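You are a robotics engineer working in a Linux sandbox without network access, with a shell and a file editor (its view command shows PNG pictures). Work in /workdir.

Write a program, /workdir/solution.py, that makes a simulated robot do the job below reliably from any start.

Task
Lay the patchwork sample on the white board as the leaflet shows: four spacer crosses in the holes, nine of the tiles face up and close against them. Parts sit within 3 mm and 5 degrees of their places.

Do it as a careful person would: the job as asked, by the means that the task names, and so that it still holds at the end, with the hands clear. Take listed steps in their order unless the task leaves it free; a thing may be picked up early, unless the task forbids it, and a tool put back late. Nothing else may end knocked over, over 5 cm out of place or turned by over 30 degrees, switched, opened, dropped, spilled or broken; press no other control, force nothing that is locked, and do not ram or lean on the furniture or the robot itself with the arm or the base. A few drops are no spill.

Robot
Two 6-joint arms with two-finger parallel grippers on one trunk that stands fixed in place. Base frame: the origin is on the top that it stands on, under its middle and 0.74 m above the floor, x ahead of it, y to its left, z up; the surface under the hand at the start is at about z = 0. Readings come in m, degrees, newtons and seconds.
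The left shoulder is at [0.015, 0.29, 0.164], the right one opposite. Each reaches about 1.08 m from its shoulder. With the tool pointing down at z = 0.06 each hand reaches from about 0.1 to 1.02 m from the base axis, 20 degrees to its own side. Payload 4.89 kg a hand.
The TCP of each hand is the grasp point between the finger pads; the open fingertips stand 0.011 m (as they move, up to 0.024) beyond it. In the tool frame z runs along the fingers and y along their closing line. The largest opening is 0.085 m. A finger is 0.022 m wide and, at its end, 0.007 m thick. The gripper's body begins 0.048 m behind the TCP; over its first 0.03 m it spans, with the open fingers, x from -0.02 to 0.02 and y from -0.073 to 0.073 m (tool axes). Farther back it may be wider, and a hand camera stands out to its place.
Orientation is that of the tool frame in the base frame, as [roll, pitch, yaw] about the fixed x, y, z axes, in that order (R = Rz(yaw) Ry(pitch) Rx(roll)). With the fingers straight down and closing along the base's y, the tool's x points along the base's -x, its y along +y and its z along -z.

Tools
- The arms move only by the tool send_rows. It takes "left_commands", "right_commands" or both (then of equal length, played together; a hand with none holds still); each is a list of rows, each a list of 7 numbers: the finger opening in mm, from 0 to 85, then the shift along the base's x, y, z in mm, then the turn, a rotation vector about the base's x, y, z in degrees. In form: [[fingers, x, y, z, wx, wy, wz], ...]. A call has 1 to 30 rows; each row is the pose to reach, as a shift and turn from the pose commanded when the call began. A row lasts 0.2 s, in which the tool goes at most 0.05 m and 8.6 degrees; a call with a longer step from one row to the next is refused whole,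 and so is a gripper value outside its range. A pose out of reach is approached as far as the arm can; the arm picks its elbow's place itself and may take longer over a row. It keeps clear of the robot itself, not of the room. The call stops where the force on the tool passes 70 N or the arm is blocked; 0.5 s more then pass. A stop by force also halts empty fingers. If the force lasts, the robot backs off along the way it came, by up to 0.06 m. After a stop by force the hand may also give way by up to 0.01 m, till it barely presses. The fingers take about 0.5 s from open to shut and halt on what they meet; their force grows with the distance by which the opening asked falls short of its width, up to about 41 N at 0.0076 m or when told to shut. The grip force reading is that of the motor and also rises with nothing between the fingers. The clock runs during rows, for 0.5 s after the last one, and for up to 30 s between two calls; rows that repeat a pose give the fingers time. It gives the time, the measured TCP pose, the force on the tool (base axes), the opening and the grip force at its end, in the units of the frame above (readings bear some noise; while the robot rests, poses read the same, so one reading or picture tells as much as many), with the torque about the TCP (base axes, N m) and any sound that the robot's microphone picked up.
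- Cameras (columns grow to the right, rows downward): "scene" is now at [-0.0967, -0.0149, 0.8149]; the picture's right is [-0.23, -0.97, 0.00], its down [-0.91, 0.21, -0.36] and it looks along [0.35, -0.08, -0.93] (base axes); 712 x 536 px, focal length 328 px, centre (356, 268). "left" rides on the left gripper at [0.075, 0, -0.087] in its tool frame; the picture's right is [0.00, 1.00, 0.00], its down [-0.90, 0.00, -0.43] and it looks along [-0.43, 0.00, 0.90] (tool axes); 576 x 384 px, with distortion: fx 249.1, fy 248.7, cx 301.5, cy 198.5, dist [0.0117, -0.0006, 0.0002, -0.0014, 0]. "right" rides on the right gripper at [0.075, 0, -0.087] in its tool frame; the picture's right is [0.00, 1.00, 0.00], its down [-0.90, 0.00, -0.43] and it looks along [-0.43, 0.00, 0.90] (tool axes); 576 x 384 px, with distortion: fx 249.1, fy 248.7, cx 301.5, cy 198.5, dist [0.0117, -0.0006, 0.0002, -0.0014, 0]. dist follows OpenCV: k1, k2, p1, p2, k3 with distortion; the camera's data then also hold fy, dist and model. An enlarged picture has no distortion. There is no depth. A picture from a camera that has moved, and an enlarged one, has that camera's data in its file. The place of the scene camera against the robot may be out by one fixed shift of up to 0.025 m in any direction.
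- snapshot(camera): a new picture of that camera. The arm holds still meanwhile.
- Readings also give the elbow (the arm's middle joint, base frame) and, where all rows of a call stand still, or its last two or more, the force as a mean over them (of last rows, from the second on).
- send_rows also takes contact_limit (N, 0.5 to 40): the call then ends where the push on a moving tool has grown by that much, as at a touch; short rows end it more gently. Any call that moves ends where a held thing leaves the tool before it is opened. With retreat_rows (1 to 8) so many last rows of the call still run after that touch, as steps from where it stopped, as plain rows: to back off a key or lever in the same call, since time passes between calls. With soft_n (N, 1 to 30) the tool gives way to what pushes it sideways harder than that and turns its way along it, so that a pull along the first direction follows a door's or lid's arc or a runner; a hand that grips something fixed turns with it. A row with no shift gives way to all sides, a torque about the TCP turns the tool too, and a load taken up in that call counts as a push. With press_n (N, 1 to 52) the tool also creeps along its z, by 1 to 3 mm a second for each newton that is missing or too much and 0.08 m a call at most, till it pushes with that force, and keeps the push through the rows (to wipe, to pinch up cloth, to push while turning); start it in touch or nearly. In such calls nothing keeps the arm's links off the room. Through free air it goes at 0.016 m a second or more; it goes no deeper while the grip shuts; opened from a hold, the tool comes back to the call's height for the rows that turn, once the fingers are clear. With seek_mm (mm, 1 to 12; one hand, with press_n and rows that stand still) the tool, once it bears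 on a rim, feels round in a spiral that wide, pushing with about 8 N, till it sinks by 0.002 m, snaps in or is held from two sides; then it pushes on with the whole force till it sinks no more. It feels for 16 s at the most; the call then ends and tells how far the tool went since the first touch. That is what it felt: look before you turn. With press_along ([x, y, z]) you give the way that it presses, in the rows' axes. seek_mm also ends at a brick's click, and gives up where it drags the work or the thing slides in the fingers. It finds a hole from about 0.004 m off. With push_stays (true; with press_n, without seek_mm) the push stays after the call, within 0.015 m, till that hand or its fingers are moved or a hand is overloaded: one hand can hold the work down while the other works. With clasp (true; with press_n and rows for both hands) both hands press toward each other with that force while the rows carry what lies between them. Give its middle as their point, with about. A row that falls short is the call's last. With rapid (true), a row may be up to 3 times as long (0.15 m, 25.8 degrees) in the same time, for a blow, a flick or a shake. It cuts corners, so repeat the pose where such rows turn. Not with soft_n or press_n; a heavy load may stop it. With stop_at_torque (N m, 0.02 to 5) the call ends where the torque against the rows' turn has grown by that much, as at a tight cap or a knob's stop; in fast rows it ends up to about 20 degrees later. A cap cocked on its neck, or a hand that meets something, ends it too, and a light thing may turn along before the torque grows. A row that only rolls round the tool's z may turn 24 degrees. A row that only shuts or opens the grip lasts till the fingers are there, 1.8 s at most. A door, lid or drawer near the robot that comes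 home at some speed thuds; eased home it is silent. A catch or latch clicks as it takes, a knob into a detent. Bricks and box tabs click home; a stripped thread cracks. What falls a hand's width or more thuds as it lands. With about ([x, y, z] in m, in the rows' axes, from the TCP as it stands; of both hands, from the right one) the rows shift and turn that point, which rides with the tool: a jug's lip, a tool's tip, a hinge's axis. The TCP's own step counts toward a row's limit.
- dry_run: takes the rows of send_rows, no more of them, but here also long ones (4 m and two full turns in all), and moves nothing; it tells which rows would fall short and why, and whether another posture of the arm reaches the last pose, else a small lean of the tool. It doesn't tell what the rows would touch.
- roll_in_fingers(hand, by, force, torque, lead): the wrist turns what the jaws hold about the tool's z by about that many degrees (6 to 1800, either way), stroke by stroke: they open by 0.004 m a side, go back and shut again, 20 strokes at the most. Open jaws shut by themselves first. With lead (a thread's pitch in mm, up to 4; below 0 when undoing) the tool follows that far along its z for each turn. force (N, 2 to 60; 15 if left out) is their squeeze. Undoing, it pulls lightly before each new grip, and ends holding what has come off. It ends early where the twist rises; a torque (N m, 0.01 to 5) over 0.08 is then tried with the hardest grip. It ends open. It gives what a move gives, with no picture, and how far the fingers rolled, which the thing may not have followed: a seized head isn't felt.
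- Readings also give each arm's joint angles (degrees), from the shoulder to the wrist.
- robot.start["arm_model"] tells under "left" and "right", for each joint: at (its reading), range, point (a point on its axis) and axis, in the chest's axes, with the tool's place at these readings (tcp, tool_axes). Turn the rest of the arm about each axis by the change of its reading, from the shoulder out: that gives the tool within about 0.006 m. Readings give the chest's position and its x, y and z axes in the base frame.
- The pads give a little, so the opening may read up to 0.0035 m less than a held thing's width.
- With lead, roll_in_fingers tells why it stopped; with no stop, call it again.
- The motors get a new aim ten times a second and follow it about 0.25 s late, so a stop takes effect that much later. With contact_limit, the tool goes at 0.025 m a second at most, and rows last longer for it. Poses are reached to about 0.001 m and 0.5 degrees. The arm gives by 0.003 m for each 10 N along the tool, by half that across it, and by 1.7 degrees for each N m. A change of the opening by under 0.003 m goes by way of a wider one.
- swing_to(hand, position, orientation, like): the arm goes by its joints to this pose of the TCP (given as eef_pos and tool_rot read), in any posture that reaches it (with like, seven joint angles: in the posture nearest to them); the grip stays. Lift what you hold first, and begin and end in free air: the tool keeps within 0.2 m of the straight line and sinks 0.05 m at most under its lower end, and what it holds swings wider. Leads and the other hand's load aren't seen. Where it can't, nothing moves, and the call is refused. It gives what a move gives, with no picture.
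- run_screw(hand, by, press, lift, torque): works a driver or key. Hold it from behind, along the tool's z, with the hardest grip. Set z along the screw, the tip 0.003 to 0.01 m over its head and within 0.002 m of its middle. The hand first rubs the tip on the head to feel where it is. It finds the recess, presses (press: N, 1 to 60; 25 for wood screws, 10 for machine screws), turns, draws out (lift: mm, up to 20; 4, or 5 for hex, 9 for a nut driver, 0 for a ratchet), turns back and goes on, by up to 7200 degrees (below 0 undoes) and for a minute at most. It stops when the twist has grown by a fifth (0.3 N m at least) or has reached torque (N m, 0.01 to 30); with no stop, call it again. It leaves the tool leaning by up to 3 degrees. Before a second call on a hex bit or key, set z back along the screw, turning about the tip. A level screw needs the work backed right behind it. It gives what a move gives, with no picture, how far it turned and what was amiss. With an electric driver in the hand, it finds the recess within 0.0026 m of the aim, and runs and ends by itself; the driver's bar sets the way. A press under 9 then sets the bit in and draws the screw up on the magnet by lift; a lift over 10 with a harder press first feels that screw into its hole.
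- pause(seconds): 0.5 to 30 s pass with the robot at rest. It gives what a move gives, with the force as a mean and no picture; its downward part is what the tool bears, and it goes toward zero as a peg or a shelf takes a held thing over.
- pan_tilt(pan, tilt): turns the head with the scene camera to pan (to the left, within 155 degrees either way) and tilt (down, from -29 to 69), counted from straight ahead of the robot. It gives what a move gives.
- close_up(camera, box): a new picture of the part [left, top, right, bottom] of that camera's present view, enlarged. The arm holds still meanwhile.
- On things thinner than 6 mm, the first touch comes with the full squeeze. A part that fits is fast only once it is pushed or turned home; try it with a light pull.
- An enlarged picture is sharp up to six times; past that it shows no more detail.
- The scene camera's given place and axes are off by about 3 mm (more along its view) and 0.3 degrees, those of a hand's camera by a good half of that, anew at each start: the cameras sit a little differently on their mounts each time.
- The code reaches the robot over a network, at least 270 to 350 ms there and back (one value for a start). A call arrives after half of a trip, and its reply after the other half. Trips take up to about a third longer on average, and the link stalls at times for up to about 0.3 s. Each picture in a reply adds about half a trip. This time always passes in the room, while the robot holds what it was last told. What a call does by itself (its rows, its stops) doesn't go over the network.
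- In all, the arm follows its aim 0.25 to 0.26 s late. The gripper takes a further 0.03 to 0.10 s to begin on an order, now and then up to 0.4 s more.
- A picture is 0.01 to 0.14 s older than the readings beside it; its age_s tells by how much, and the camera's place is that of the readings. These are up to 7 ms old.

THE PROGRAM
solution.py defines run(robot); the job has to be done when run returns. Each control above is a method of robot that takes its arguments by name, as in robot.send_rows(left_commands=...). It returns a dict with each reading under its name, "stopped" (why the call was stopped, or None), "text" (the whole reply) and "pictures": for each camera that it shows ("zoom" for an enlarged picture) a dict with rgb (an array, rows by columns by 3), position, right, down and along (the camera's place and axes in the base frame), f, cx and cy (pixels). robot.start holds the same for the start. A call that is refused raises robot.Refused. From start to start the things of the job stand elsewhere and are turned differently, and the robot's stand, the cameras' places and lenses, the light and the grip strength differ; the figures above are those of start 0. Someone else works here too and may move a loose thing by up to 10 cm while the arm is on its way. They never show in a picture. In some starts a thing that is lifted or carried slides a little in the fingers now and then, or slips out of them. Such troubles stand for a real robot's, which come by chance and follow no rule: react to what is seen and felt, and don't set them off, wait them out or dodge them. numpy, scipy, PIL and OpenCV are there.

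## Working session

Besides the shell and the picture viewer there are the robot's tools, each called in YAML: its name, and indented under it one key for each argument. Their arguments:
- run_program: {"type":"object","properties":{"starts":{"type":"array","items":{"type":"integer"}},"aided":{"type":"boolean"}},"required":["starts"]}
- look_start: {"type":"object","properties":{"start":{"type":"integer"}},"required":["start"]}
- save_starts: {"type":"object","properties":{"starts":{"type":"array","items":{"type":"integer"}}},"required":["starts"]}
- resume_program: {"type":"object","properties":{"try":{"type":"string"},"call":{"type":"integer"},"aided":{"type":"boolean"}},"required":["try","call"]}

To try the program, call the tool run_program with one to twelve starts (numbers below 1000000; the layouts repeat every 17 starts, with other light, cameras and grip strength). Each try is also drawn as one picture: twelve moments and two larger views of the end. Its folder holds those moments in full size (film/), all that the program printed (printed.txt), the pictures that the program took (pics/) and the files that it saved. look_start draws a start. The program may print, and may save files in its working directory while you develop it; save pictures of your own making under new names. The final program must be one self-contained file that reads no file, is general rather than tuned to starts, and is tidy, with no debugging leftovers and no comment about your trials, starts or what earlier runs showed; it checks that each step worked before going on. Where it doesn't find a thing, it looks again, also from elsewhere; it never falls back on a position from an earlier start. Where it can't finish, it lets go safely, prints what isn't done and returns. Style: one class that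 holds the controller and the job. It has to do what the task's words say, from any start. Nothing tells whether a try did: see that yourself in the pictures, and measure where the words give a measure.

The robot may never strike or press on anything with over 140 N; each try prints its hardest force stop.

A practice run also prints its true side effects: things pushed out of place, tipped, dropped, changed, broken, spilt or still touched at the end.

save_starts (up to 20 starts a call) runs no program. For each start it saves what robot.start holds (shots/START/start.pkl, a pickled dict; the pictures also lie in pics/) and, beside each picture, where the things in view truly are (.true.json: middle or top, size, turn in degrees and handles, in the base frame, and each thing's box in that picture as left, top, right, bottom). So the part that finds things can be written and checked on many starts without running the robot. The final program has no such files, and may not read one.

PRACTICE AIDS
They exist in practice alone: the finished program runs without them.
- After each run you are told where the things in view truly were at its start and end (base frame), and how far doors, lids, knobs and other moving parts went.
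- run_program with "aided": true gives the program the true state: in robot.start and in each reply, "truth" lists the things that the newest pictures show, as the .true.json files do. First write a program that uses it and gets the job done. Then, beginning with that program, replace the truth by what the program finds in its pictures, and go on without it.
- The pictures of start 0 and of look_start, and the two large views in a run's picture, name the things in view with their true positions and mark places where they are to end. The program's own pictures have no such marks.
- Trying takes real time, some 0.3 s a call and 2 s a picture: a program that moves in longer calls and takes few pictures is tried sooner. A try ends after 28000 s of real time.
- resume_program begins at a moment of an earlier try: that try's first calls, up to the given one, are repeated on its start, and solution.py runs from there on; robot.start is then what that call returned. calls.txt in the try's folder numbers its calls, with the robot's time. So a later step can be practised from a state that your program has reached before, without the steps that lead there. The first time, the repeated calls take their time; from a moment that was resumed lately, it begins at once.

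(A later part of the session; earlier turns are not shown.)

```bash
cd /workdir; cat dev/p0_head.py dev/p1_arm.py
```

```text
"""Lay the patchwork sample: four spacer crosses, then the middle, edge and corner tiles.

The pattern is read from the card, the parts are found with the scene camera, and
each grasp and placement is measured with the hand cameras, which are calibrated
on the holes of the board. Lengths are in metres, angles in radians.
"""
import collections
import contextlib
import functools
import itertools
from types import SimpleNamespace

import cv2
import numpy as np
from scipy.optimize import least_squares
from scipy.spatial.transform import Rotation

DEG = np.pi / 180
UP = np.array([0.0, 0.0, 1.0])
SIGNS = np.array(list(itertools.product((-1, 1), repeat=3)))
HANDS = ("left", "right")

# The parts. A tile's frame lies in the middle of its face, a cross's at the tip of its peg.
BOARD_Z, BOARD_HALF = 0.018, 0.105
BRACKET_Z, BRACKET_HALF = 0.005, 0.012
PITCH, HOLE = 0.056, 0.0066
TILE, TILE_THICK = 0.052, 0.010
PEG, ARMS_TOP, CROSS_TOP = 0.009, 0.016, 0.035
CROSS_SECTIONS = np.array([  # of the peg, the arms and the handle: half length, half thickness and height
    [(1.75, 1.75, 0), (2.95, 2.95, 1.1), (2.95, 2.95, 9)],
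    [(11.95, 1.55, 9), (11.95, 1.55, 15.75), (10.9, 0.4, 16.75)],
    [(6.9, 1.15, 16), (6.9, 1.15, 33.7), (6.4, 0.45, 34.55)]]) / 1000
CORNERS = [(1, 1), (1, -1), (-1, 1), (-1, -1)]
EDGES = [(1, 0), (0, 1), (0, -1), (-1, 0)]
MIDDLE = (0, 0)
SLOTS = [MIDDLE] + EDGES + CORNERS
NAMES = dict(zip(SLOTS, ("middle", "far", "left", "right", "near", "far left", "far right", "near left", "near right")))

# The card and the leaflet lean back on their stands: width, length up the slope.
SIGN_LEAN = 30 * DEG
CARD, LEAFLET = (0.225, 0.249), (0.42, 0.30)
CARD_PITCH, CARD_CELL, CARD_MIDDLE = 0.0673, 0.0635, 0.107

# The robot.
UPPER_ARM, FOREARM, WRIST_OFFSET, WRIST_LINK, TOOL_LENGTH = 0.425, 0.392, 0.134, 0.100, 0.242
JOINT_LOW = np.array([-165, -90, 8, -60, 15, -171]) * DEG
JOINT_HIGH = np.array([165, 107, 161.5, 268, 165, 171]) * DEG
FINGER_HALF, WIDE = 0.011, 0.085
CARRY, PUSH_GAP = 0.064, 0.032
# An idle arm rests out of the scene camera's way, or stands upright with its shoulder turned aside.
REST = np.array([55, -22, 52, 30, 90, 0]) * DEG
PARKS = [REST] + [np.array([pan, 0, 20, 20, 90, 0]) * DEG for pan in (100, 140, 0, -50, -90)]
# From where the left hand looks for a missing part: x, y, yaw and lean in degrees.
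LOOKOUTS = [(0.28, 0.02, 180, 25), (0.33, 0.0, 0, 0), (0.33, 0.3, 20, 10), (0.33, 0.48, 150, 25),
            (0.25, 0.22, 215, 25), (0.28, -0.2, 200, 25)]

# A tool pose, the width between the fingers, a cost, and whether the hold is good enough to set the part by.
Grasp = collections.namedtuple("Grasp", "tool width cost exact")


# ---------------------------------------------------------------- poses

def frame(position=(0, 0, 0), rotvec=(0, 0, 0)):
    pose = np.eye(4)
    pose[:3, :3] = Rotation.from_rotvec(rotvec).as_matrix()
    pose[:3, 3] = position
    return pose


def spun(yaw):
    return frame(rotvec=(0, 0, yaw))


def moved(pose, shift):
    return frame(shift) @ pose


def raised(pose, z):
    """The same pose at height z."""
    return moved(pose, UP * (z - pose[2, 3]))


def carried(pose, points):
    """Points of a frame in the base frame; also for a stack of poses."""
    shift = pose[:3, 3] if pose.ndim == 2 else pose[:, None, :3, 3]
    return np.asarray(points) @ np.swapaxes(pose[..., :3, :3], -1, -2) + shift


def turn_between(start, goal):
    return Rotation.from_matrix(goal[:3, :3] @ start[:3, :3].T).as_rotvec()


def distance(first, second):
    return np.linalg.norm((first - second)[:3, 3])


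def blend(start, goal, share):
    pose = frame(rotvec=turn_between(start, goal) * share) @ start
    pose[:3, 3] = (start + (goal - start) * share)[:3, 3]
    return pose


def heading(pose):
    return np.arctan2(pose[1, 0], pose[0, 0])


def wrapped(value):
    return (value + np.pi) % (2 * np.pi) - np.pi


def quarter_turns(pose):
    return [pose @ spun(quarter * np.pi / 2) for quarter in range(4)]


def angle(first, second):
    return np.linalg.norm(turn_between(first, second))


def nearest(poses, other):
    """The one of these poses that is turned least against the other."""
    return min(poses, key=lambda pose: angle(pose, other))


def over(square, half, points):
    """Whether points lie over a square."""
    return np.abs(carried(np.linalg.inv(square), points)[..., :2]).max(-1) < half


def hole_pose(board, corner):
    return board @ frame((corner[0] * PITCH / 2, corner[1] * PITCH / 2, 0))


def seat_pose(board, corner):
    return moved(hole_pose(board, corner), -UP * PEG)


def slot_pose(board, slot):
    return board @ frame((slot[0] * PITCH, slot[1] * PITCH, TILE_THICK))


def tool_down(position, yaw, lean=0.0):
    """Fingers down and the camera looking along yaw; a positive lean brings the camera lower."""
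    return frame(position, (0, 0, yaw)) @ frame(rotvec=(0, -lean, 0)) @ frame(rotvec=(0, np.pi, 0))


def pinch(axes, tips, yaw, lean, width):
    """The tool pose that puts the middle of the fingertips at a point, at this opening."""
    return axes @ tool_down(tips, yaw, lean) @ frame(-UP * fingertip(width))


def fingertip(gap):
    """How far the fingertips stand beyond the TCP at this opening."""
    return np.interp(gap, [0, 0.012, 0.030, 0.052, 0.060, 0.072, 0.085],
                     [0.0241, 0.0243, 0.0236, 0.0206, 0.0189, 0.0156, 0.011])


# ---------------------------------------------------------------- arm model
# Joint sets are rows of six angles. The left arm is the mirror image of the right one.

def partner_of(hand):
    return HANDS[1 - HANDS.index(hand)]


def mirror(shoulder):
    return np.array([1.0, -np.sign(shoulder[1]), 1.0])


def arm_axes(joints):
    """Unit vectors of the right arm: sideways, upper arm, forearm, wrist link, tool x, tool z."""
    pan, lift, elbow, pitch, swing, roll = (joints[:, k, None] for k in range(6))
    ahead = np.hstack([np.cos(pan), np.sin(pan), 0 * pan])
    side = np.cross(UP, ahead)
    upper, fore, link = (ahead * np.sin(a) + UP * np.cos(a)
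                         for a in (lift, lift + elbow, lift + elbow - pitch + np.pi / 2))
    z = side * np.cos(swing) + np.cross(side, link) * np.sin(swing)
    x = -link * np.cos(roll) - np.cross(z, link) * np.sin(roll)
    return side, upper, fore, link, x, z


def tool_poses(shoulder, joints):
    side, upper, fore, link, x, z = (a * mirror(shoulder) for a in arm_axes(joints))
    poses = np.tile(np.eye(4), (len(joints), 1, 1))
    poses[:, :3, 0], poses[:, :3, 1], poses[:, :3, 2] = x, np.cross(z, x), z
    poses[:, :3, 3] = (shoulder + UPPER_ARM * upper + FOREARM * fore + WRIST_OFFSET * side
                       + WRIST_LINK * link + TOOL_LENGTH * z)
    return poses


def joints_for(shoulder, poses):
    """The elbow-up joint sets that give these tool poses; NaN where there is none."""
    flip = mirror(shoulder)
    x, z = poses[:, :3, 0] * flip, poses[:, :3, 2] * flip
    wrist = (poses[:, :3, 3] - shoulder) * flip - TOOL_LENGTH * z
    with np.errstate(invalid="ignore", divide="ignore"):
        pan = (np.arctan2(wrist[:, 1], wrist[:, 0])
               - np.arcsin(WRIST_OFFSET / np.hypot(wrist[:, 0], wrist[:, 1])))
        ahead = np.c_[np.cos(pan), np.sin(pan), 0 * pan]
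        side = np.cross(UP, ahead)
        swing = np.arccos((z * side).sum(1))
        link = np.cross(z, side) / np.sin(swing)[:, None]
        wrist = wrist - WRIST_LINK * link
        out, high = (wrist * ahead).sum(1), wrist[:, 2]
        elbow = np.arccos((out ** 2 + high ** 2 - UPPER_ARM ** 2 - FOREARM ** 2)
                          / (2 * UPPER_ARM * FOREARM))
        lift = np.arctan2(out, high) - np.arctan2(FOREARM * np.sin(elbow),
                                                  UPPER_ARM + FOREARM * np.cos(elbow))
        pitch = lift + elbow + np.pi / 2 - np.arctan2((link * ahead).sum(1), link[:, 2])
        roll = np.arctan2(-(x * np.cross(z, link)).sum(1), -(x * link).sum(1))
        pitch = wrapped(pitch - 104 * DEG) + 104 * DEG
    return np.c_[pan, lift, elbow, pitch, swing, roll]


def balls(start, end, radius, count):
    """A rod as a row of balls (x, y, z, radius), for each pair of start and end."""
    share = np.linspace(0, 1, count)[:, None]
    middles = np.asarray(start)[..., None, :] * (1 - share) + np.asarray(end)[..., None, :] * share
    return np.concatenate([middles, np.full(middles.shape[:-1] + (1,), radius)], -1)


def hand_balls(gap):
    """The gripper and its camera in the tool frame; the last six balls are the fingers."""
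    tip = fingertip(gap)
    parts = [balls((0, 0, -0.080), (0, 0, -0.160), 0.040, 4),
             balls((-0.042, 0, -0.092), (-0.042, 0, -0.114), 0.022, 2),
             balls((0.050, 0, -0.110), (0.080, 0, -0.100), 0.023, 2)]
    parts += [balls((0, y * (gap / 2 + 0.016), tip - 0.052), (0, y * 0.052, -0.085), 0.020, 3) for y in (-1, 1)]
    parts += [balls((0, y, tip - 0.011), (0, y, tip - 0.033), 0.011, 3) for y in (-gap / 2 - 0.005, gap / 2 + 0.005)]
    return np.vstack(parts)


def finger_boxes(gap):
    """Middles and half sizes of the fingers' thin ends and thicker shafts, in the tool frame."""
    tip = fingertip(gap)
    return np.array([[(0, side * (gap + thick) / 2, tip - back), (FINGER_HALF, thick / 2, length / 2)]
                     for side in (-1, 1) for thick, back, length in ((0.007, 0.004, 0.008), (0.013, 0.028, 0.04))])


def clearance(tool, gap, points, support):
    """How far the hand stays from the table and these points; the fingers may come close to the support."""
    points = points[np.linalg.norm(points - tool[:3, 3], axis=1) < 0.19]
    local = np.vstack([carried(np.linalg.inv(tool), points), (1, 1, 1)])
    body = hand_balls(gap)[:-6]
    rooms = [room_between(body, np.insert(local, 3, 0.003, 1)), lowest(tool, body) - 0.006]
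    local = local[np.append(points[:, 2] > support + 0.003, True)]
    for middle, half in finger_boxes(gap):
        outside = np.abs(local - middle) - half
        rooms += [(np.linalg.norm(np.maximum(outside, 0), axis=1) + np.minimum(outside.max(1), 0)).min(),
                  3 * (carried(tool, middle + SIGNS * half)[:, 2].min() - support)]
    return min(rooms)


def lowest(tools, local):
    """The height of the lowest point of balls in the tool frame."""
    return (carried(tools, local[:, :3])[..., 2] - local[:, 3]).min(-1)


def lifted(tool, support):
    """The pose over this one at which the hand and what it took from the support pass over everything."""
    return moved(tool, UP * (CARRY - min(support, lowest(tool, hand_balls(TILE)[:-6]))))


def arm_balls(shoulder, joints, local):
    """Balls that fill the arm: from foot to elbow, the forearm, and the wrist with those of the tool frame."""
    side, upper, fore, link, x, z = (a * mirror(shoulder) for a in arm_axes(joints))
    top = shoulder + 0 * side
    elbow = shoulder + UPPER_ARM * upper
    wrist1 = elbow + FOREARM * fore
    wrist2 = wrist1 + WRIST_OFFSET * side
    wrist3 = wrist2 + WRIST_LINK * link
    trunk = [balls(top - 0.16 * UP, top - 0.14 * UP, 0.076, 2),
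             balls(top - 0.10 * UP, top + 0.02 * UP, 0.061, 4),
             balls(top + 0.04 * side, top + 0.158 * side, 0.061, 4),
             balls(top + 0.138 * side + 0.04 * upper, elbow + 0.138 * side, 0.052, 10),
             balls(elbow + 0.02 * side, elbow + 0.147 * side, 0.057, 4)]
    forearm = balls(elbow + 0.007 * side + 0.04 * fore, wrist1 + 0.007 * side, 0.040, 10)
    middles = (wrist3 + TOOL_LENGTH * z)[:, None] + local[:, :3] @ np.stack([x, np.cross(z, x), z], 1)
    hand = [balls(wrist1 - 0.013 * side, wrist2, 0.041, 4),
            balls(wrist2 - 0.01 * link, wrist3 + 0.01 * link, 0.041, 4),
            balls(wrist3 - 0.02 * z, wrist3 + 0.06 * z, 0.041, 3),
            np.dstack([middles, np.broadcast_to(local[:, 3], middles.shape[:2])])]
    return np.concatenate(trunk, 1), forearm, np.concatenate(hand, 1)


MAST = np.vstack([balls((0, 0, 0.0), (0, 0, 0.025), 0.056, 2),
                  balls((0, 0, 0.05), (0, 0, 0.07), 0.042, 2),
                  balls((0.045, 0, 0.098), (-0.11, 0, 0.098), 0.032, 8),
                  balls((0, 0, 0.12), (-0.12, 0, 0.75), 0.022, 28),
                  balls((-0.12, 0, 0.78), (-0.12, 0, 0.86), 0.085, 2)])


def room_between(first, second):
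    """The least distance between two sets of balls, for each pose."""
    a, b = first[..., :3], second[..., :3]
    squared = ((a * a).sum(-1)[..., :, None] + (b * b).sum(-1)[..., None, :]
               - 2 * a @ np.swapaxes(b, -1, -2))
    return (np.sqrt(np.abs(squared)) - first[..., :, None, 3] - second[..., None, :, 3]).min((-1, -2))


def room_to_sign(body, pose, size):
    """The least distance from balls to a leaning sign and the stand behind it."""
    local = carried(np.linalg.inv(pose), body[..., :3])
    outside = np.stack([local[..., 0] - size[1], np.abs(local[..., 1]) - size[0] / 2, local[..., 2]], -1)
    return (np.linalg.norm(np.maximum(outside, 0), axis=-1) - body[..., 3]).min(-1)


def straight_joints(shoulder, start, goal, count):
    """Joint sets that take the TCP along a line while the last joint turns evenly."""
    ends = tool_poses(shoulder, np.array([start, goal]))
    share = np.linspace(0, 1, count)[:, None]
    poses = np.tile(ends[0], (count, 1, 1))
    poses[:, :3, 2:] += share[..., None] * (ends[1] - ends[0])[:3, 2:]
    poses[:, :3, 2] /= np.linalg.norm(poses[:, :3, 2], axis=1)[:, None]
    joints = joints_for(shoulder, poses)
    joints[:, 5] = start[5] + share[:, 0] * (goal[5] - start[5])
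    return joints


def spaced(poses, step, turn):
    """Poses out of a dense path, at most a step and a turn apart."""
    turns = Rotation.from_matrix(poses[:, :3, :3])
    sizes = np.maximum(np.linalg.norm(np.diff(poses[:, :3, 3], axis=0), axis=1) / step,
                       (turns[1:] * turns[:-1].inv()).magnitude() / turn)
    chosen, run = [], 0.0
    for pose, size in zip(poses[:-1], sizes):
        if run + size > 1:
            chosen.append(pose)
            run = 0.0
        run += size
    return chosen + [poses[-1]]
```

```bash
cd /workdir; cat dev/p2_vision.py
```

```text
# ---------------------------------------------------------------- pictures
# A view holds rgb, f, centre and the camera's pose, whose axes are right, down and along.

def camera_pose(picture):
    axes = np.array([picture["right"], picture["down"], picture["along"]]).T
    return frame(picture["position"], Rotation.from_matrix(axes).as_rotvec())


def project(view, points):
    local = (np.asarray(points) - view.pose[:3, 3]) @ view.pose[:3, :3]
    return local[..., :2] / np.maximum(local[..., 2:], 1e-3) * view.f + view.centre


def level_hit(view, pixels, z):
    """Where the rays through these pixels meet the level z."""
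    rays = np.insert((np.asarray(pixels) - view.centre) / view.f, 2, 1.0, -1) @ view.pose[:3, :3].T
    return view.pose[:3, 3] + rays * (z - view.pose[2, 3]) / rays[..., 2:]


def inside(view, pixels):
    return ((pixels > 1) & (pixels < np.array(view.rgb.shape[1::-1]) - 2)).all(-1)


def sample(view, image, points):
    """The image under a table of points; NaN outside the picture."""
    return cv2.remap(image, project(view, points).astype(np.float32), None, cv2.INTER_LINEAR,
                     borderValue=(np.nan,) * 3)


def pixel_size(view, place):
    return np.linalg.norm(place - view.pose[:3, 3]) / view.f


def smoothed(view, image, place, width):
    """The image blurred over a width that is measured at a place in the room."""
    return cv2.GaussianBlur(image, (0, 0), max(width / pixel_size(view, place), 0.5))


def lattice(half_x, half_y, step):
    """A table of points round the origin: x grows by row, y by column."""
    x, y = (np.arange(-round(half / step), round(half / step) + 1) * step for half in (half_x, half_y))
    return np.dstack(np.broadcast_arrays(x[:, None], y, 0.0))


TABLE = lattice(0.37, 0.62, 0.002) + (0.25, 0, 0)
# Levels of redness: the table is less red than GREEN, the board than PALE, and all but a cross than ORANGE.
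GREEN, PALE, ORANGE = -0.15, 0.2, 0.43
# How a held part may have slid between the pads, in the tool's axes.
SLIDES = np.array([frame((x / 1000, 0, z / 1000), (0, turn * DEG, 0))
                   for x in range(-10, 11, 2) for z in range(-4, 11, 2) for turn in range(-24, 25, 6)])


def redness(rgb):
    return np.log((rgb[..., 0] + 4) / (rgb[..., 1] + 4))


# ---------------------------------------------------------------- board and signs
# An outline is a list of rectangles: middle, half sizes, and the width of the
# contrasting band along the edge, which is negative where the inside is the darker side.

HOLE_OUTLINE = [(0, 0, HOLE / 2, HOLE / 2, -0.003)]
BOARD_OUTLINE = [(0, 0, BOARD_HALF, BOARD_HALF, 0.02)] + [
    (a * PITCH / 2, b * PITCH / 2, HOLE / 2, HOLE / 2, -0.003) for a, b in CORNERS]
LEAFLET_OUTLINE = [(LEAFLET[1] / 2, 0, LEAFLET[1] / 2, LEAFLET[0] / 2, 0.008)]
LEAFLET_PRINT = lattice(LEAFLET[1] / 2 - 0.02, LEAFLET[0] / 2, 0.01) + (LEAFLET[1] / 2, 0, 0)
CARD_OUTLINE = [(CARD[1] / 2, 0, CARD[1] / 2, CARD[0] / 2, 0.007)] + [
    (CARD_MIDDLE + a * CARD_PITCH, b * CARD_PITCH, CARD_CELL / 2, CARD_CELL / 2, -0.0018) for a, b in SLOTS]


def edge_points(outline, band, spacing):
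    """Pairs of points across the edges: those on the bright side, and those on the dark side."""
    bright, dark = [], []
    for *middle, half_x, half_y, widest in outline:
        inward = np.clip(widest, -band, band)
        for normal in np.array(EDGES):
            depth, length = (half_x, half_y) if normal[0] else (half_y, half_x)
            count = int(np.clip(2 * length / spacing, 2, 24))
            edge = middle + normal * depth + np.outer(np.linspace(-0.8, 0.8, count) * length, normal[::-1])
            bright.append(edge - normal * inward)
            dark.append(edge + normal * inward)
    return [np.insert(np.vstack(points), 2, 0.0, 1) for points in (bright, dark)]


def fit_outline(view, outline, poses, bands, freedom):
    """The pose that best fits an outline, searched from coarse to fine, and its contrast.

    freedom scales the trial shifts and turns (base axes) with the width of the band.
    """
    random = np.random.default_rng(0)
    for band in np.geomspace(*bands, 14):
        red = smoothed(view, view.rgb[..., 0], poses[:, :3, 3].mean(0), band / 3)
        pairs = edge_points(outline, band, 4 * band)
        scores = []
        for part in np.array_split(poses, 1 + len(poses) // 4000):
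            bright, dark = (sample(view, red, carried(part, points)) for points in pairs)
            scores.append((np.sqrt(np.fmax(bright - dark, 0) + 9) - 3).mean(1))
        scores = np.concatenate(scores)
        best = poses[np.argsort(-scores)[:25]]
        poses = np.repeat(best, 40, 0)
        trials = random.normal(size=(len(poses), 6)) * freedom * band / 3
        trials[::40] = 0
        poses[:, :3, 3] += trials[:, :3]
        poses[:, :3, :3] = Rotation.from_rotvec(trials[:, 3:]).as_matrix() @ poses[:, :3, :3]
    return best[0], scores.max()


def pose_grid(xs, ys, z, yaws, lean=0.0):
    turns = np.array([spun(yaw) @ frame(rotvec=(0, -lean, 0)) for yaw in yaws])
    poses = np.tile(turns, (len(xs), len(ys), 1, 1, 1))
    poses[..., 0, 3], poses[..., 1, 3], poses[..., 2, 3] = xs[:, None, None], ys[:, None], z
    return poses.reshape(-1, 4, 4)


def find_board(view, middle, reach):
    poses = pose_grid(middle[0] + np.arange(-reach, reach, 0.008), middle[1] + np.arange(-reach, reach, 0.008),
                      BOARD_Z, np.arange(-40, 41, 5) * DEG)
    return fit_outline(view, BOARD_OUTLINE, poses, (0.012, 0.0008), [1, 1, 3, 0, 0, 8])


def find_sign(view, outline):
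    poses = pose_grid(np.arange(0.35, 0.68, 0.006), np.arange(-0.55, 0.55, 0.006), 0.01,
                      np.arange(-36, 37, 4) * DEG, np.pi / 2 - SIGN_LEAN)
    return fit_outline(view, outline, poses, (0.007, 0.002), [1, 1, 0.5, 0, 0, 8])


def find_holes(view, board, reach):
    """The pixels of the four holes of a board that lies within reach of the given pose."""
    span = np.arange(-reach, reach, 0.002)
    poses = pose_grid(board[0, 3] + span, board[1, 3] + span, BOARD_Z, [heading(board)])
    board = fit_outline(view, BOARD_OUTLINE[1:], poses, (0.003, 0.0005), [1, 1, 4, 0, 0, 15])[0]
    fits = [fit_outline(view, HOLE_OUTLINE, hole_pose(board, corner)[None], (0.0008, 0.0002), [1, 1, 0, 0, 0, 0])
            for corner in CORNERS]
    return project(view, [pose[:3, 3] for pose, _ in fits])


def fit_mounts(mounts, board, sightings):
    """The cameras' mounts and the board's pose that explain sightings of the holes, and the error left."""
    def solution(x):
        changes = dict(zip(HANDS, x[3:].reshape(2, 2, 3)))
        return {hand: mounts[hand] @ frame(*changes[hand]) for hand in HANDS}, moved(board @ spun(x[2]), (*x[:2], 0))

    def errors(x):
        cameras, place = solution(x)
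        holes = np.array([hole_pose(place, corner)[:3, 3] for corner in CORNERS])
        offsets = [level_hit(SimpleNamespace(pose=tool @ cameras[hand], f=view.f, centre=view.centre), pixels, BOARD_Z)
                   - holes for hand, tool, view, pixels in sightings]
        return np.r_[np.ravel(offsets), x[3:] * 0.02] * 1000

    fit = least_squares(errors, np.zeros(15), loss="soft_l1", f_scale=0.15, x_scale=0.001)
    return *solution(fit.x), np.percentile(np.abs(fit.fun), 90) / 1000


# ---------------------------------------------------------------- tiles

FACE_STEP = 0.00025
FACE = lattice(TILE / 2, TILE / 2, FACE_STEP)
TILE_CORNERS = SIGNS * (TILE, TILE, TILE_THICK) / 2 - UP * TILE_THICK / 2
TILE_POINTS = np.vstack([FACE[::8, ::8].reshape(-1, 3), TILE_CORNERS])
TILE_LEANS = [spun(yaw * DEG) @ frame(rotvec=(0, tilt * DEG, 0)) for tilt in (18, 32, 45) for yaw in range(0, 360, 30)]


def texture(patch, width):
    """The pattern in a patch of a face, free of brightness and soft shadows; width is in samples."""
    patch = np.nan_to_num(patch, nan=np.nanmean(patch) if np.isfinite(patch).any() else 0.0)
    detail = cv2.GaussianBlur(patch, (0, 0), width) - cv2.GaussianBlur(patch, (0, 0), 12)
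    return detail / (detail.std() + 0.1)


def match_faces(view, faces, middle, reach, tilt=np.eye(4)):
    """For each face, the pose at this tilt and within reach of middle at which the picture is most like it."""
    step = 5 * FACE_STEP
    grey = smoothed(view, view.rgb.mean(2), middle, 0.6 * step)
    small = {slot: cv2.GaussianBlur(face, (0, 0), 3)[9:-9:5, 9:-9:5].copy() for slot, face in faces.items()}
    points = lattice(reach + TILE / 2, reach + TILE / 2, step)
    grain = np.random.default_rng(0).normal(0, 3, points.shape[:2]).astype(np.float32)
    sight = middle - view.pose[:3, 3]
    flatten = np.eye(3) - np.outer(sight, UP) / sight[2]
    best = {slot: (-1.0, None) for slot in faces}
    for yaw in np.arange(0, 180, 5) * DEG:
        turned = tilt @ spun(yaw)
        places = middle + points @ (flatten @ turned[:3, :3]).T
        plan = np.nan_to_num(sample(view, grey, places)) + grain
        for slot, face in small.items():
            _, score, _, (column, row) = cv2.minMaxLoc(cv2.matchTemplate(plan, face, cv2.TM_CCOEFF_NORMED))
            if score > best[slot][0]:
                best[slot] = score, moved(turned, places[row + len(face) // 2, column + len(face) // 2])
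    return best


def fit_face(view, face, pose, level=False):
    """Refines a tile's pose; also gives the correlation of picture and face."""
    points, face = FACE[4:-4:2, 4:-4:2], cv2.GaussianBlur(face, (0, 0), 1)[4:-4:2, 4:-4:2]
    grey = smoothed(view, view.rgb.mean(2), pose[:3, 3], FACE_STEP)
    steps = np.diag([0.0002, 0.0002, 0.0005, 0.01, 0.01, 0.01])[[0, 1, 5] if level else slice(None)]

    def seen(change, width):
        return texture(sample(view, grey, carried(pose @ frame(change[:3], change[3:]), points)), width).ravel()

    for width in (3.5, 3.5, 3.5, 3.5, 2, 2, 2, 1, 1, 1):
        wanted, now = texture(face, width).ravel(), seen(np.zeros(6), width)
        slopes = np.array([seen(step, width) - seen(-step, width) for step in steps]) / 2
        weighted = slopes / (1 + 2 * (wanted - now) ** 2)
        change = np.linalg.solve(weighted @ slopes.T + 0.1 * np.eye(len(steps)), weighted @ (wanted - now)) @ steps
        pose = pose @ frame(change[:3], change[3:])
    return pose, np.mean(wanted * seen(np.zeros(6), 1))


def likeliest(view, face, poses):
    """The one of these poses at which the picture is most like a face."""
    coarse = np.s_[8:-8:6, 8:-8:6]
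    grey = smoothed(view, view.rgb.mean(2), poses[0, :3, 3], 3 * FACE_STEP)
    patches = np.nan_to_num(sample(view, grey, carried(poses, FACE[coarse].reshape(-1, 3))))
    wanted = cv2.GaussianBlur(face, (0, 0), 3)[coarse].ravel()
    return poses[np.argmax(patches @ (wanted - wanted.mean()) / (patches.std(1) + 1))]


def new_tile(slot, pose):
    return SimpleNamespace(name=f"{NAMES[slot]} tile", slot=slot, pose=pose, points=TILE_POINTS,
                           corners=TILE_CORNERS, grasps=tile_grasps, slacks=(0.012, 0.006))


def underside(part, pose):
    return carried(pose, part.points)[:, 2].min()


def tile_grasps(tile):
    """The holds on two sides of a tile, with the fingertips just off the ground."""
    styles = [(0, 0), (10, 0), (20, 0), (30, 0), (40, 0), (0, 0.016), (15, 0.012), (30, 0.012), (45, 0.011)]
    styles += [(-lean, -back) for lean, back in styles[1:]]
    for turned, (lean, back) in itertools.product(quarter_turns(tile), styles):
        tips = (-back, 0, 0.003 + FINGER_HALF * abs(np.sin(lean * DEG)) - TILE_THICK)
        yield Grasp(pinch(turned, tips, 0, lean * DEG, TILE), TILE, abs(lean) / 10 + abs(back) * 200, True)


# ---------------------------------------------------------------- crosses

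CROSS_EDGES = np.concatenate([CROSS_SECTIONS, CROSS_SECTIONS[1:, :, (1, 0, 2)]])[:, :, None] * SIGNS[1::2]
CROSS_CORNERS = CROSS_EDGES.reshape(5, 12, 3)
CROSS_POINTS = np.linspace(CROSS_EDGES[:, :2], CROSS_EDGES[:, 1:], 4).reshape(-1, 3)
CROSS_MIDDLE = UP * CROSS_TOP / 2
HANDLE = np.array([[(x * 0.005, y * 0.005, z) for x, y in EDGES + [MIDDLE]] for z in (0.022, 0.027, 0.032)])


def lying(tilt, roll):
    """A cross that lies on its arms and its handle, with its middle over the origin."""
    pose = frame(rotvec=(0, tilt, 0)) @ spun(roll)
    return moved(pose, -carried(pose, CROSS_MIDDLE) * (1, 1, 0) - UP * carried(pose, CROSS_CORNERS)[..., 2].min())


# The ways a cross comes to rest: on the table, in a hole, on a tile, on the board or the stand.
LYING = [lying(101.3 * DEG, 45 * DEG), lying(104.7 * DEG, 0)]
LEVELS = (0, TILE_THICK, BOARD_Z, BOARD_Z + TILE_THICK)
UPRIGHT = [frame(UP * z) for z in (0, BOARD_Z - PEG, BOARD_Z)] + [frame(UP * z) @ lying(np.pi, 0) for z in LEVELS]
CROSS_RESTS = ([spun(yaw * DEG) @ pose for pose in UPRIGHT for yaw in range(0, 90, 10)]
               + [frame(UP * z, UP * yaw * DEG) @ pose for z in LEVELS for pose in LYING for yaw in range(0, 360, 15)])
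# A cross may also lean against something.
CROSS_LEANS = [frame(UP * z, UP * yaw * DEG) @ lying(tilt * DEG, roll * DEG) for z in (0, BOARD_Z)
               for tilt in (25, 50, 75, 100, 125, 150) for roll in (0, 22, 45, 68) for yaw in range(0, 360, 15)]


def apart(first, second):
    """The distance between the middles of two crosses."""
    return np.linalg.norm(carried(first, CROSS_MIDDLE) - carried(second, CROSS_MIDDLE))


def hull_distance(corners, pixels):
    """How far pixels lie outside the convex hull of the corners; negative inside."""
    hull = corners[cv2.convexHull(corners.astype(np.float32), returnPoints=False)[:, 0]]
    edges = np.roll(hull, -1, 0) - hull
    normals = edges[:, ::-1] * (1, -1) / np.linalg.norm(edges, axis=1)[:, None]
    return (pixels @ normals.T - (hull * normals).sum(1)).max(1)


def orange_outlines(view, level=ORANGE):
    """The outlines of the orange patches that are large enough to be crosses."""
    red = cv2.resize(redness(cv2.GaussianBlur(view.rgb, (0, 0), 0.7)), None, fx=2, fy=2)
    outlines = []
    for contour in cv2.findContours((red > level).astype(np.uint8), cv2.RETR_EXTERNAL, cv2.CHAIN_APPROX_NONE)[0]:
        pixels = contour[:, 0] / 2 - 0.25
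        scale = pixel_size(view, level_hit(view, pixels.mean(0), BOARD_Z))
        if cv2.contourArea(contour) * (scale / 2) ** 2 > 0.00008:
            count = max(160, int(len(pixels) * scale / 2 / 0.0006))
            outlines.append(pixels[np.linspace(0, len(pixels) - 1, count).astype(int)])
    return outlines


def outline_errors(view, pixels, cross):
    """How far the pixels lie outside a cross. The peg of one that stands in a hole does not show."""
    in_hole = cross[2, 2] > 0.95 and abs(cross[2, 3] + PEG - BOARD_Z) < 0.003
    shown = project(view, carried(cross, CROSS_CORNERS[int(in_hole):]))
    distances = [hull_distance(corners, pixels) for corners in shown]
    return np.min(distances, 0) * pixel_size(view, carried(cross, CROSS_MIDDLE))


def mean_error(errors):
    """Outline far outside a cross may belong to its neighbour, and so counts little."""
    return np.where(errors > 0, np.arcsinh(errors / 0.0003) * 0.0003, -errors).mean()


def fit_cross(view, pixels, cross, axes, freedom):
    """Fits a cross to its outline by shifts and turns of about the size of freedom, in the given axes."""
    pivot = moved(axes, carried(cross, CROSS_MIDDLE) - axes[:3, 3])
    held = np.linalg.inv(pivot) @ cross

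    def posed(x):
        return pivot @ frame(*(x[:6] * freedom).reshape(2, 3)) @ held

    def misses(x):
        return outline_errors(view, pixels, posed(x)) - x[6] * 0.0003

    best = least_squares(lambda x: np.r_[np.arcsinh(misses(x) / 0.0002) / 2, x], np.zeros(7), max_nfev=25).x
    return posed(best), mean_error(misses(best)) + abs(best[6]) * 0.00005


def find_cross(view, pixels, rests, freedom, doubt, guesses=()):
    """The resting cross that best explains an outline, and the mean error; doubt weighs against unlikely poses."""
    middles, guesses = [(pixels.min(0) + pixels.max(0)) / 2], list(guesses)
    reach = max(pixels - middles[0], key=np.linalg.norm)
    crosses = np.linalg.norm(reach) * pixel_size(view, level_hit(view, middles[0], BOARD_Z)) / 0.018
    if crosses > 1.25:
        middles += [middles[0] + side * reach * (1 - 1 / crosses) for side in (-1, 1)]
    for cross, middle in itertools.product(rests, middles):
        centre = carried(cross, CROSS_MIDDLE)
        cross = moved(cross, level_hit(view, middle, centre[2]) - centre)
        corners = project(view, carried(cross, CROSS_CORNERS)).reshape(-1, 2)
        ends = level_hit(view, [middle, (corners.min(0) + corners.max(0)) / 2], centre[2])
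        guesses.append(moved(cross, ends[0] - ends[1]))
    guesses.sort(key=lambda cross: mean_error(outline_errors(view, pixels, cross)) + doubt(cross))
    fits = [fit_cross(view, pixels, cross, np.eye(4), freedom) for cross in guesses[:14]]
    return min(fits, key=lambda fit: fit[1] + doubt(fit[0]))


def set_down(view, cross):
    """A cross moved along the line of sight onto the nearest of the levels that can bear it."""
    middle = carried(cross, CROSS_MIDDLE)
    drop = min(np.array(LEVELS) - carried(cross, CROSS_POINTS)[:, 2].min(), key=abs)
    return moved(cross, level_hit(view, project(view, middle), middle[2] + drop) - middle)


def new_cross(pose):
    return SimpleNamespace(name="cross", slot=None, pose=pose, points=CROSS_POINTS,
                           corners=CROSS_CORNERS[:, ::11].reshape(-1, 3), grasps=cross_grasps,
                           slacks=(0.020, 0.012, 0.006))


def cross_grasps(cross):
    """The holds on a cross: by its handle or, only to take it to a free place, by its arms or its ends."""
    if cross[2, 2] > 0.3:
        for turned, lean, above in itertools.product(quarter_turns(cross), np.arange(-45, 46, 15), (0.002, 0.006)):
            tips = UP * (ARMS_TOP + above + FINGER_HALF * abs(np.sin(lean * DEG)))
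            yield Grasp(pinch(turned, tips, np.pi / 4, lean * DEG, 0.012), 0.012, abs(lean) / 10, True)
    if cross[2, 2] > 0.95:
        return
    corners = carried(cross, CROSS_CORNERS)
    x, y = cross[:2, 2] if cross[2, 2] > -0.99 else cross[:2, 0] + cross[:2, 1]
    along = frame((*cross[:2, 3], corners[..., 2].min())) @ spun(np.arctan2(y, x))
    if abs(cross[2, 2]) < 0.3:
        for yaw, lean in np.array([(0, 54), (0, 42), (0, 30), (0, 15), (0, 0), (180, 0)]) * DEG:
            tips = (0.0191 + FINGER_HALF * np.cos(lean), 0, 0.0015 + FINGER_HALF * np.sin(lean))
            yield Grasp(pinch(along, tips, yaw, -lean, 0.012), 0.012, 2 - 2 * lean, True)
    for (quarter, turned), lift in itertools.product(enumerate(quarter_turns(along)), (0, 0.006, 0.0105)):
        local = carried(np.linalg.inv(turned), corners)
        arms, across, width = local[(1, 3), :8].mean((0, 1)), local[..., 1], np.ptp(local[..., 1])
        level = max(0.0015, arms[2] - 0.012) + lift
        if lift and np.ptp(across[local[..., 2] > level + 0.003]) < width - 0.002:
            continue
        for lean, aside in itertools.product([0] if lift else np.arange(-30, 31, 15) * DEG, (0, -0.005, 0.005)):
            high = level + FINGER_HALF * abs(np.sin(lean))
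            tips = (arms[0] + aside + (arms[2] - high) * np.tan(lean), across.min() + width / 2, high)
            cost = 1 + 2 * (quarter % 2) + 6 * abs(lean) + 200 * abs(aside) + 400 * lift
            yield Grasp(pinch(turned, tips, 0, lean, width), width, cost, False)
```

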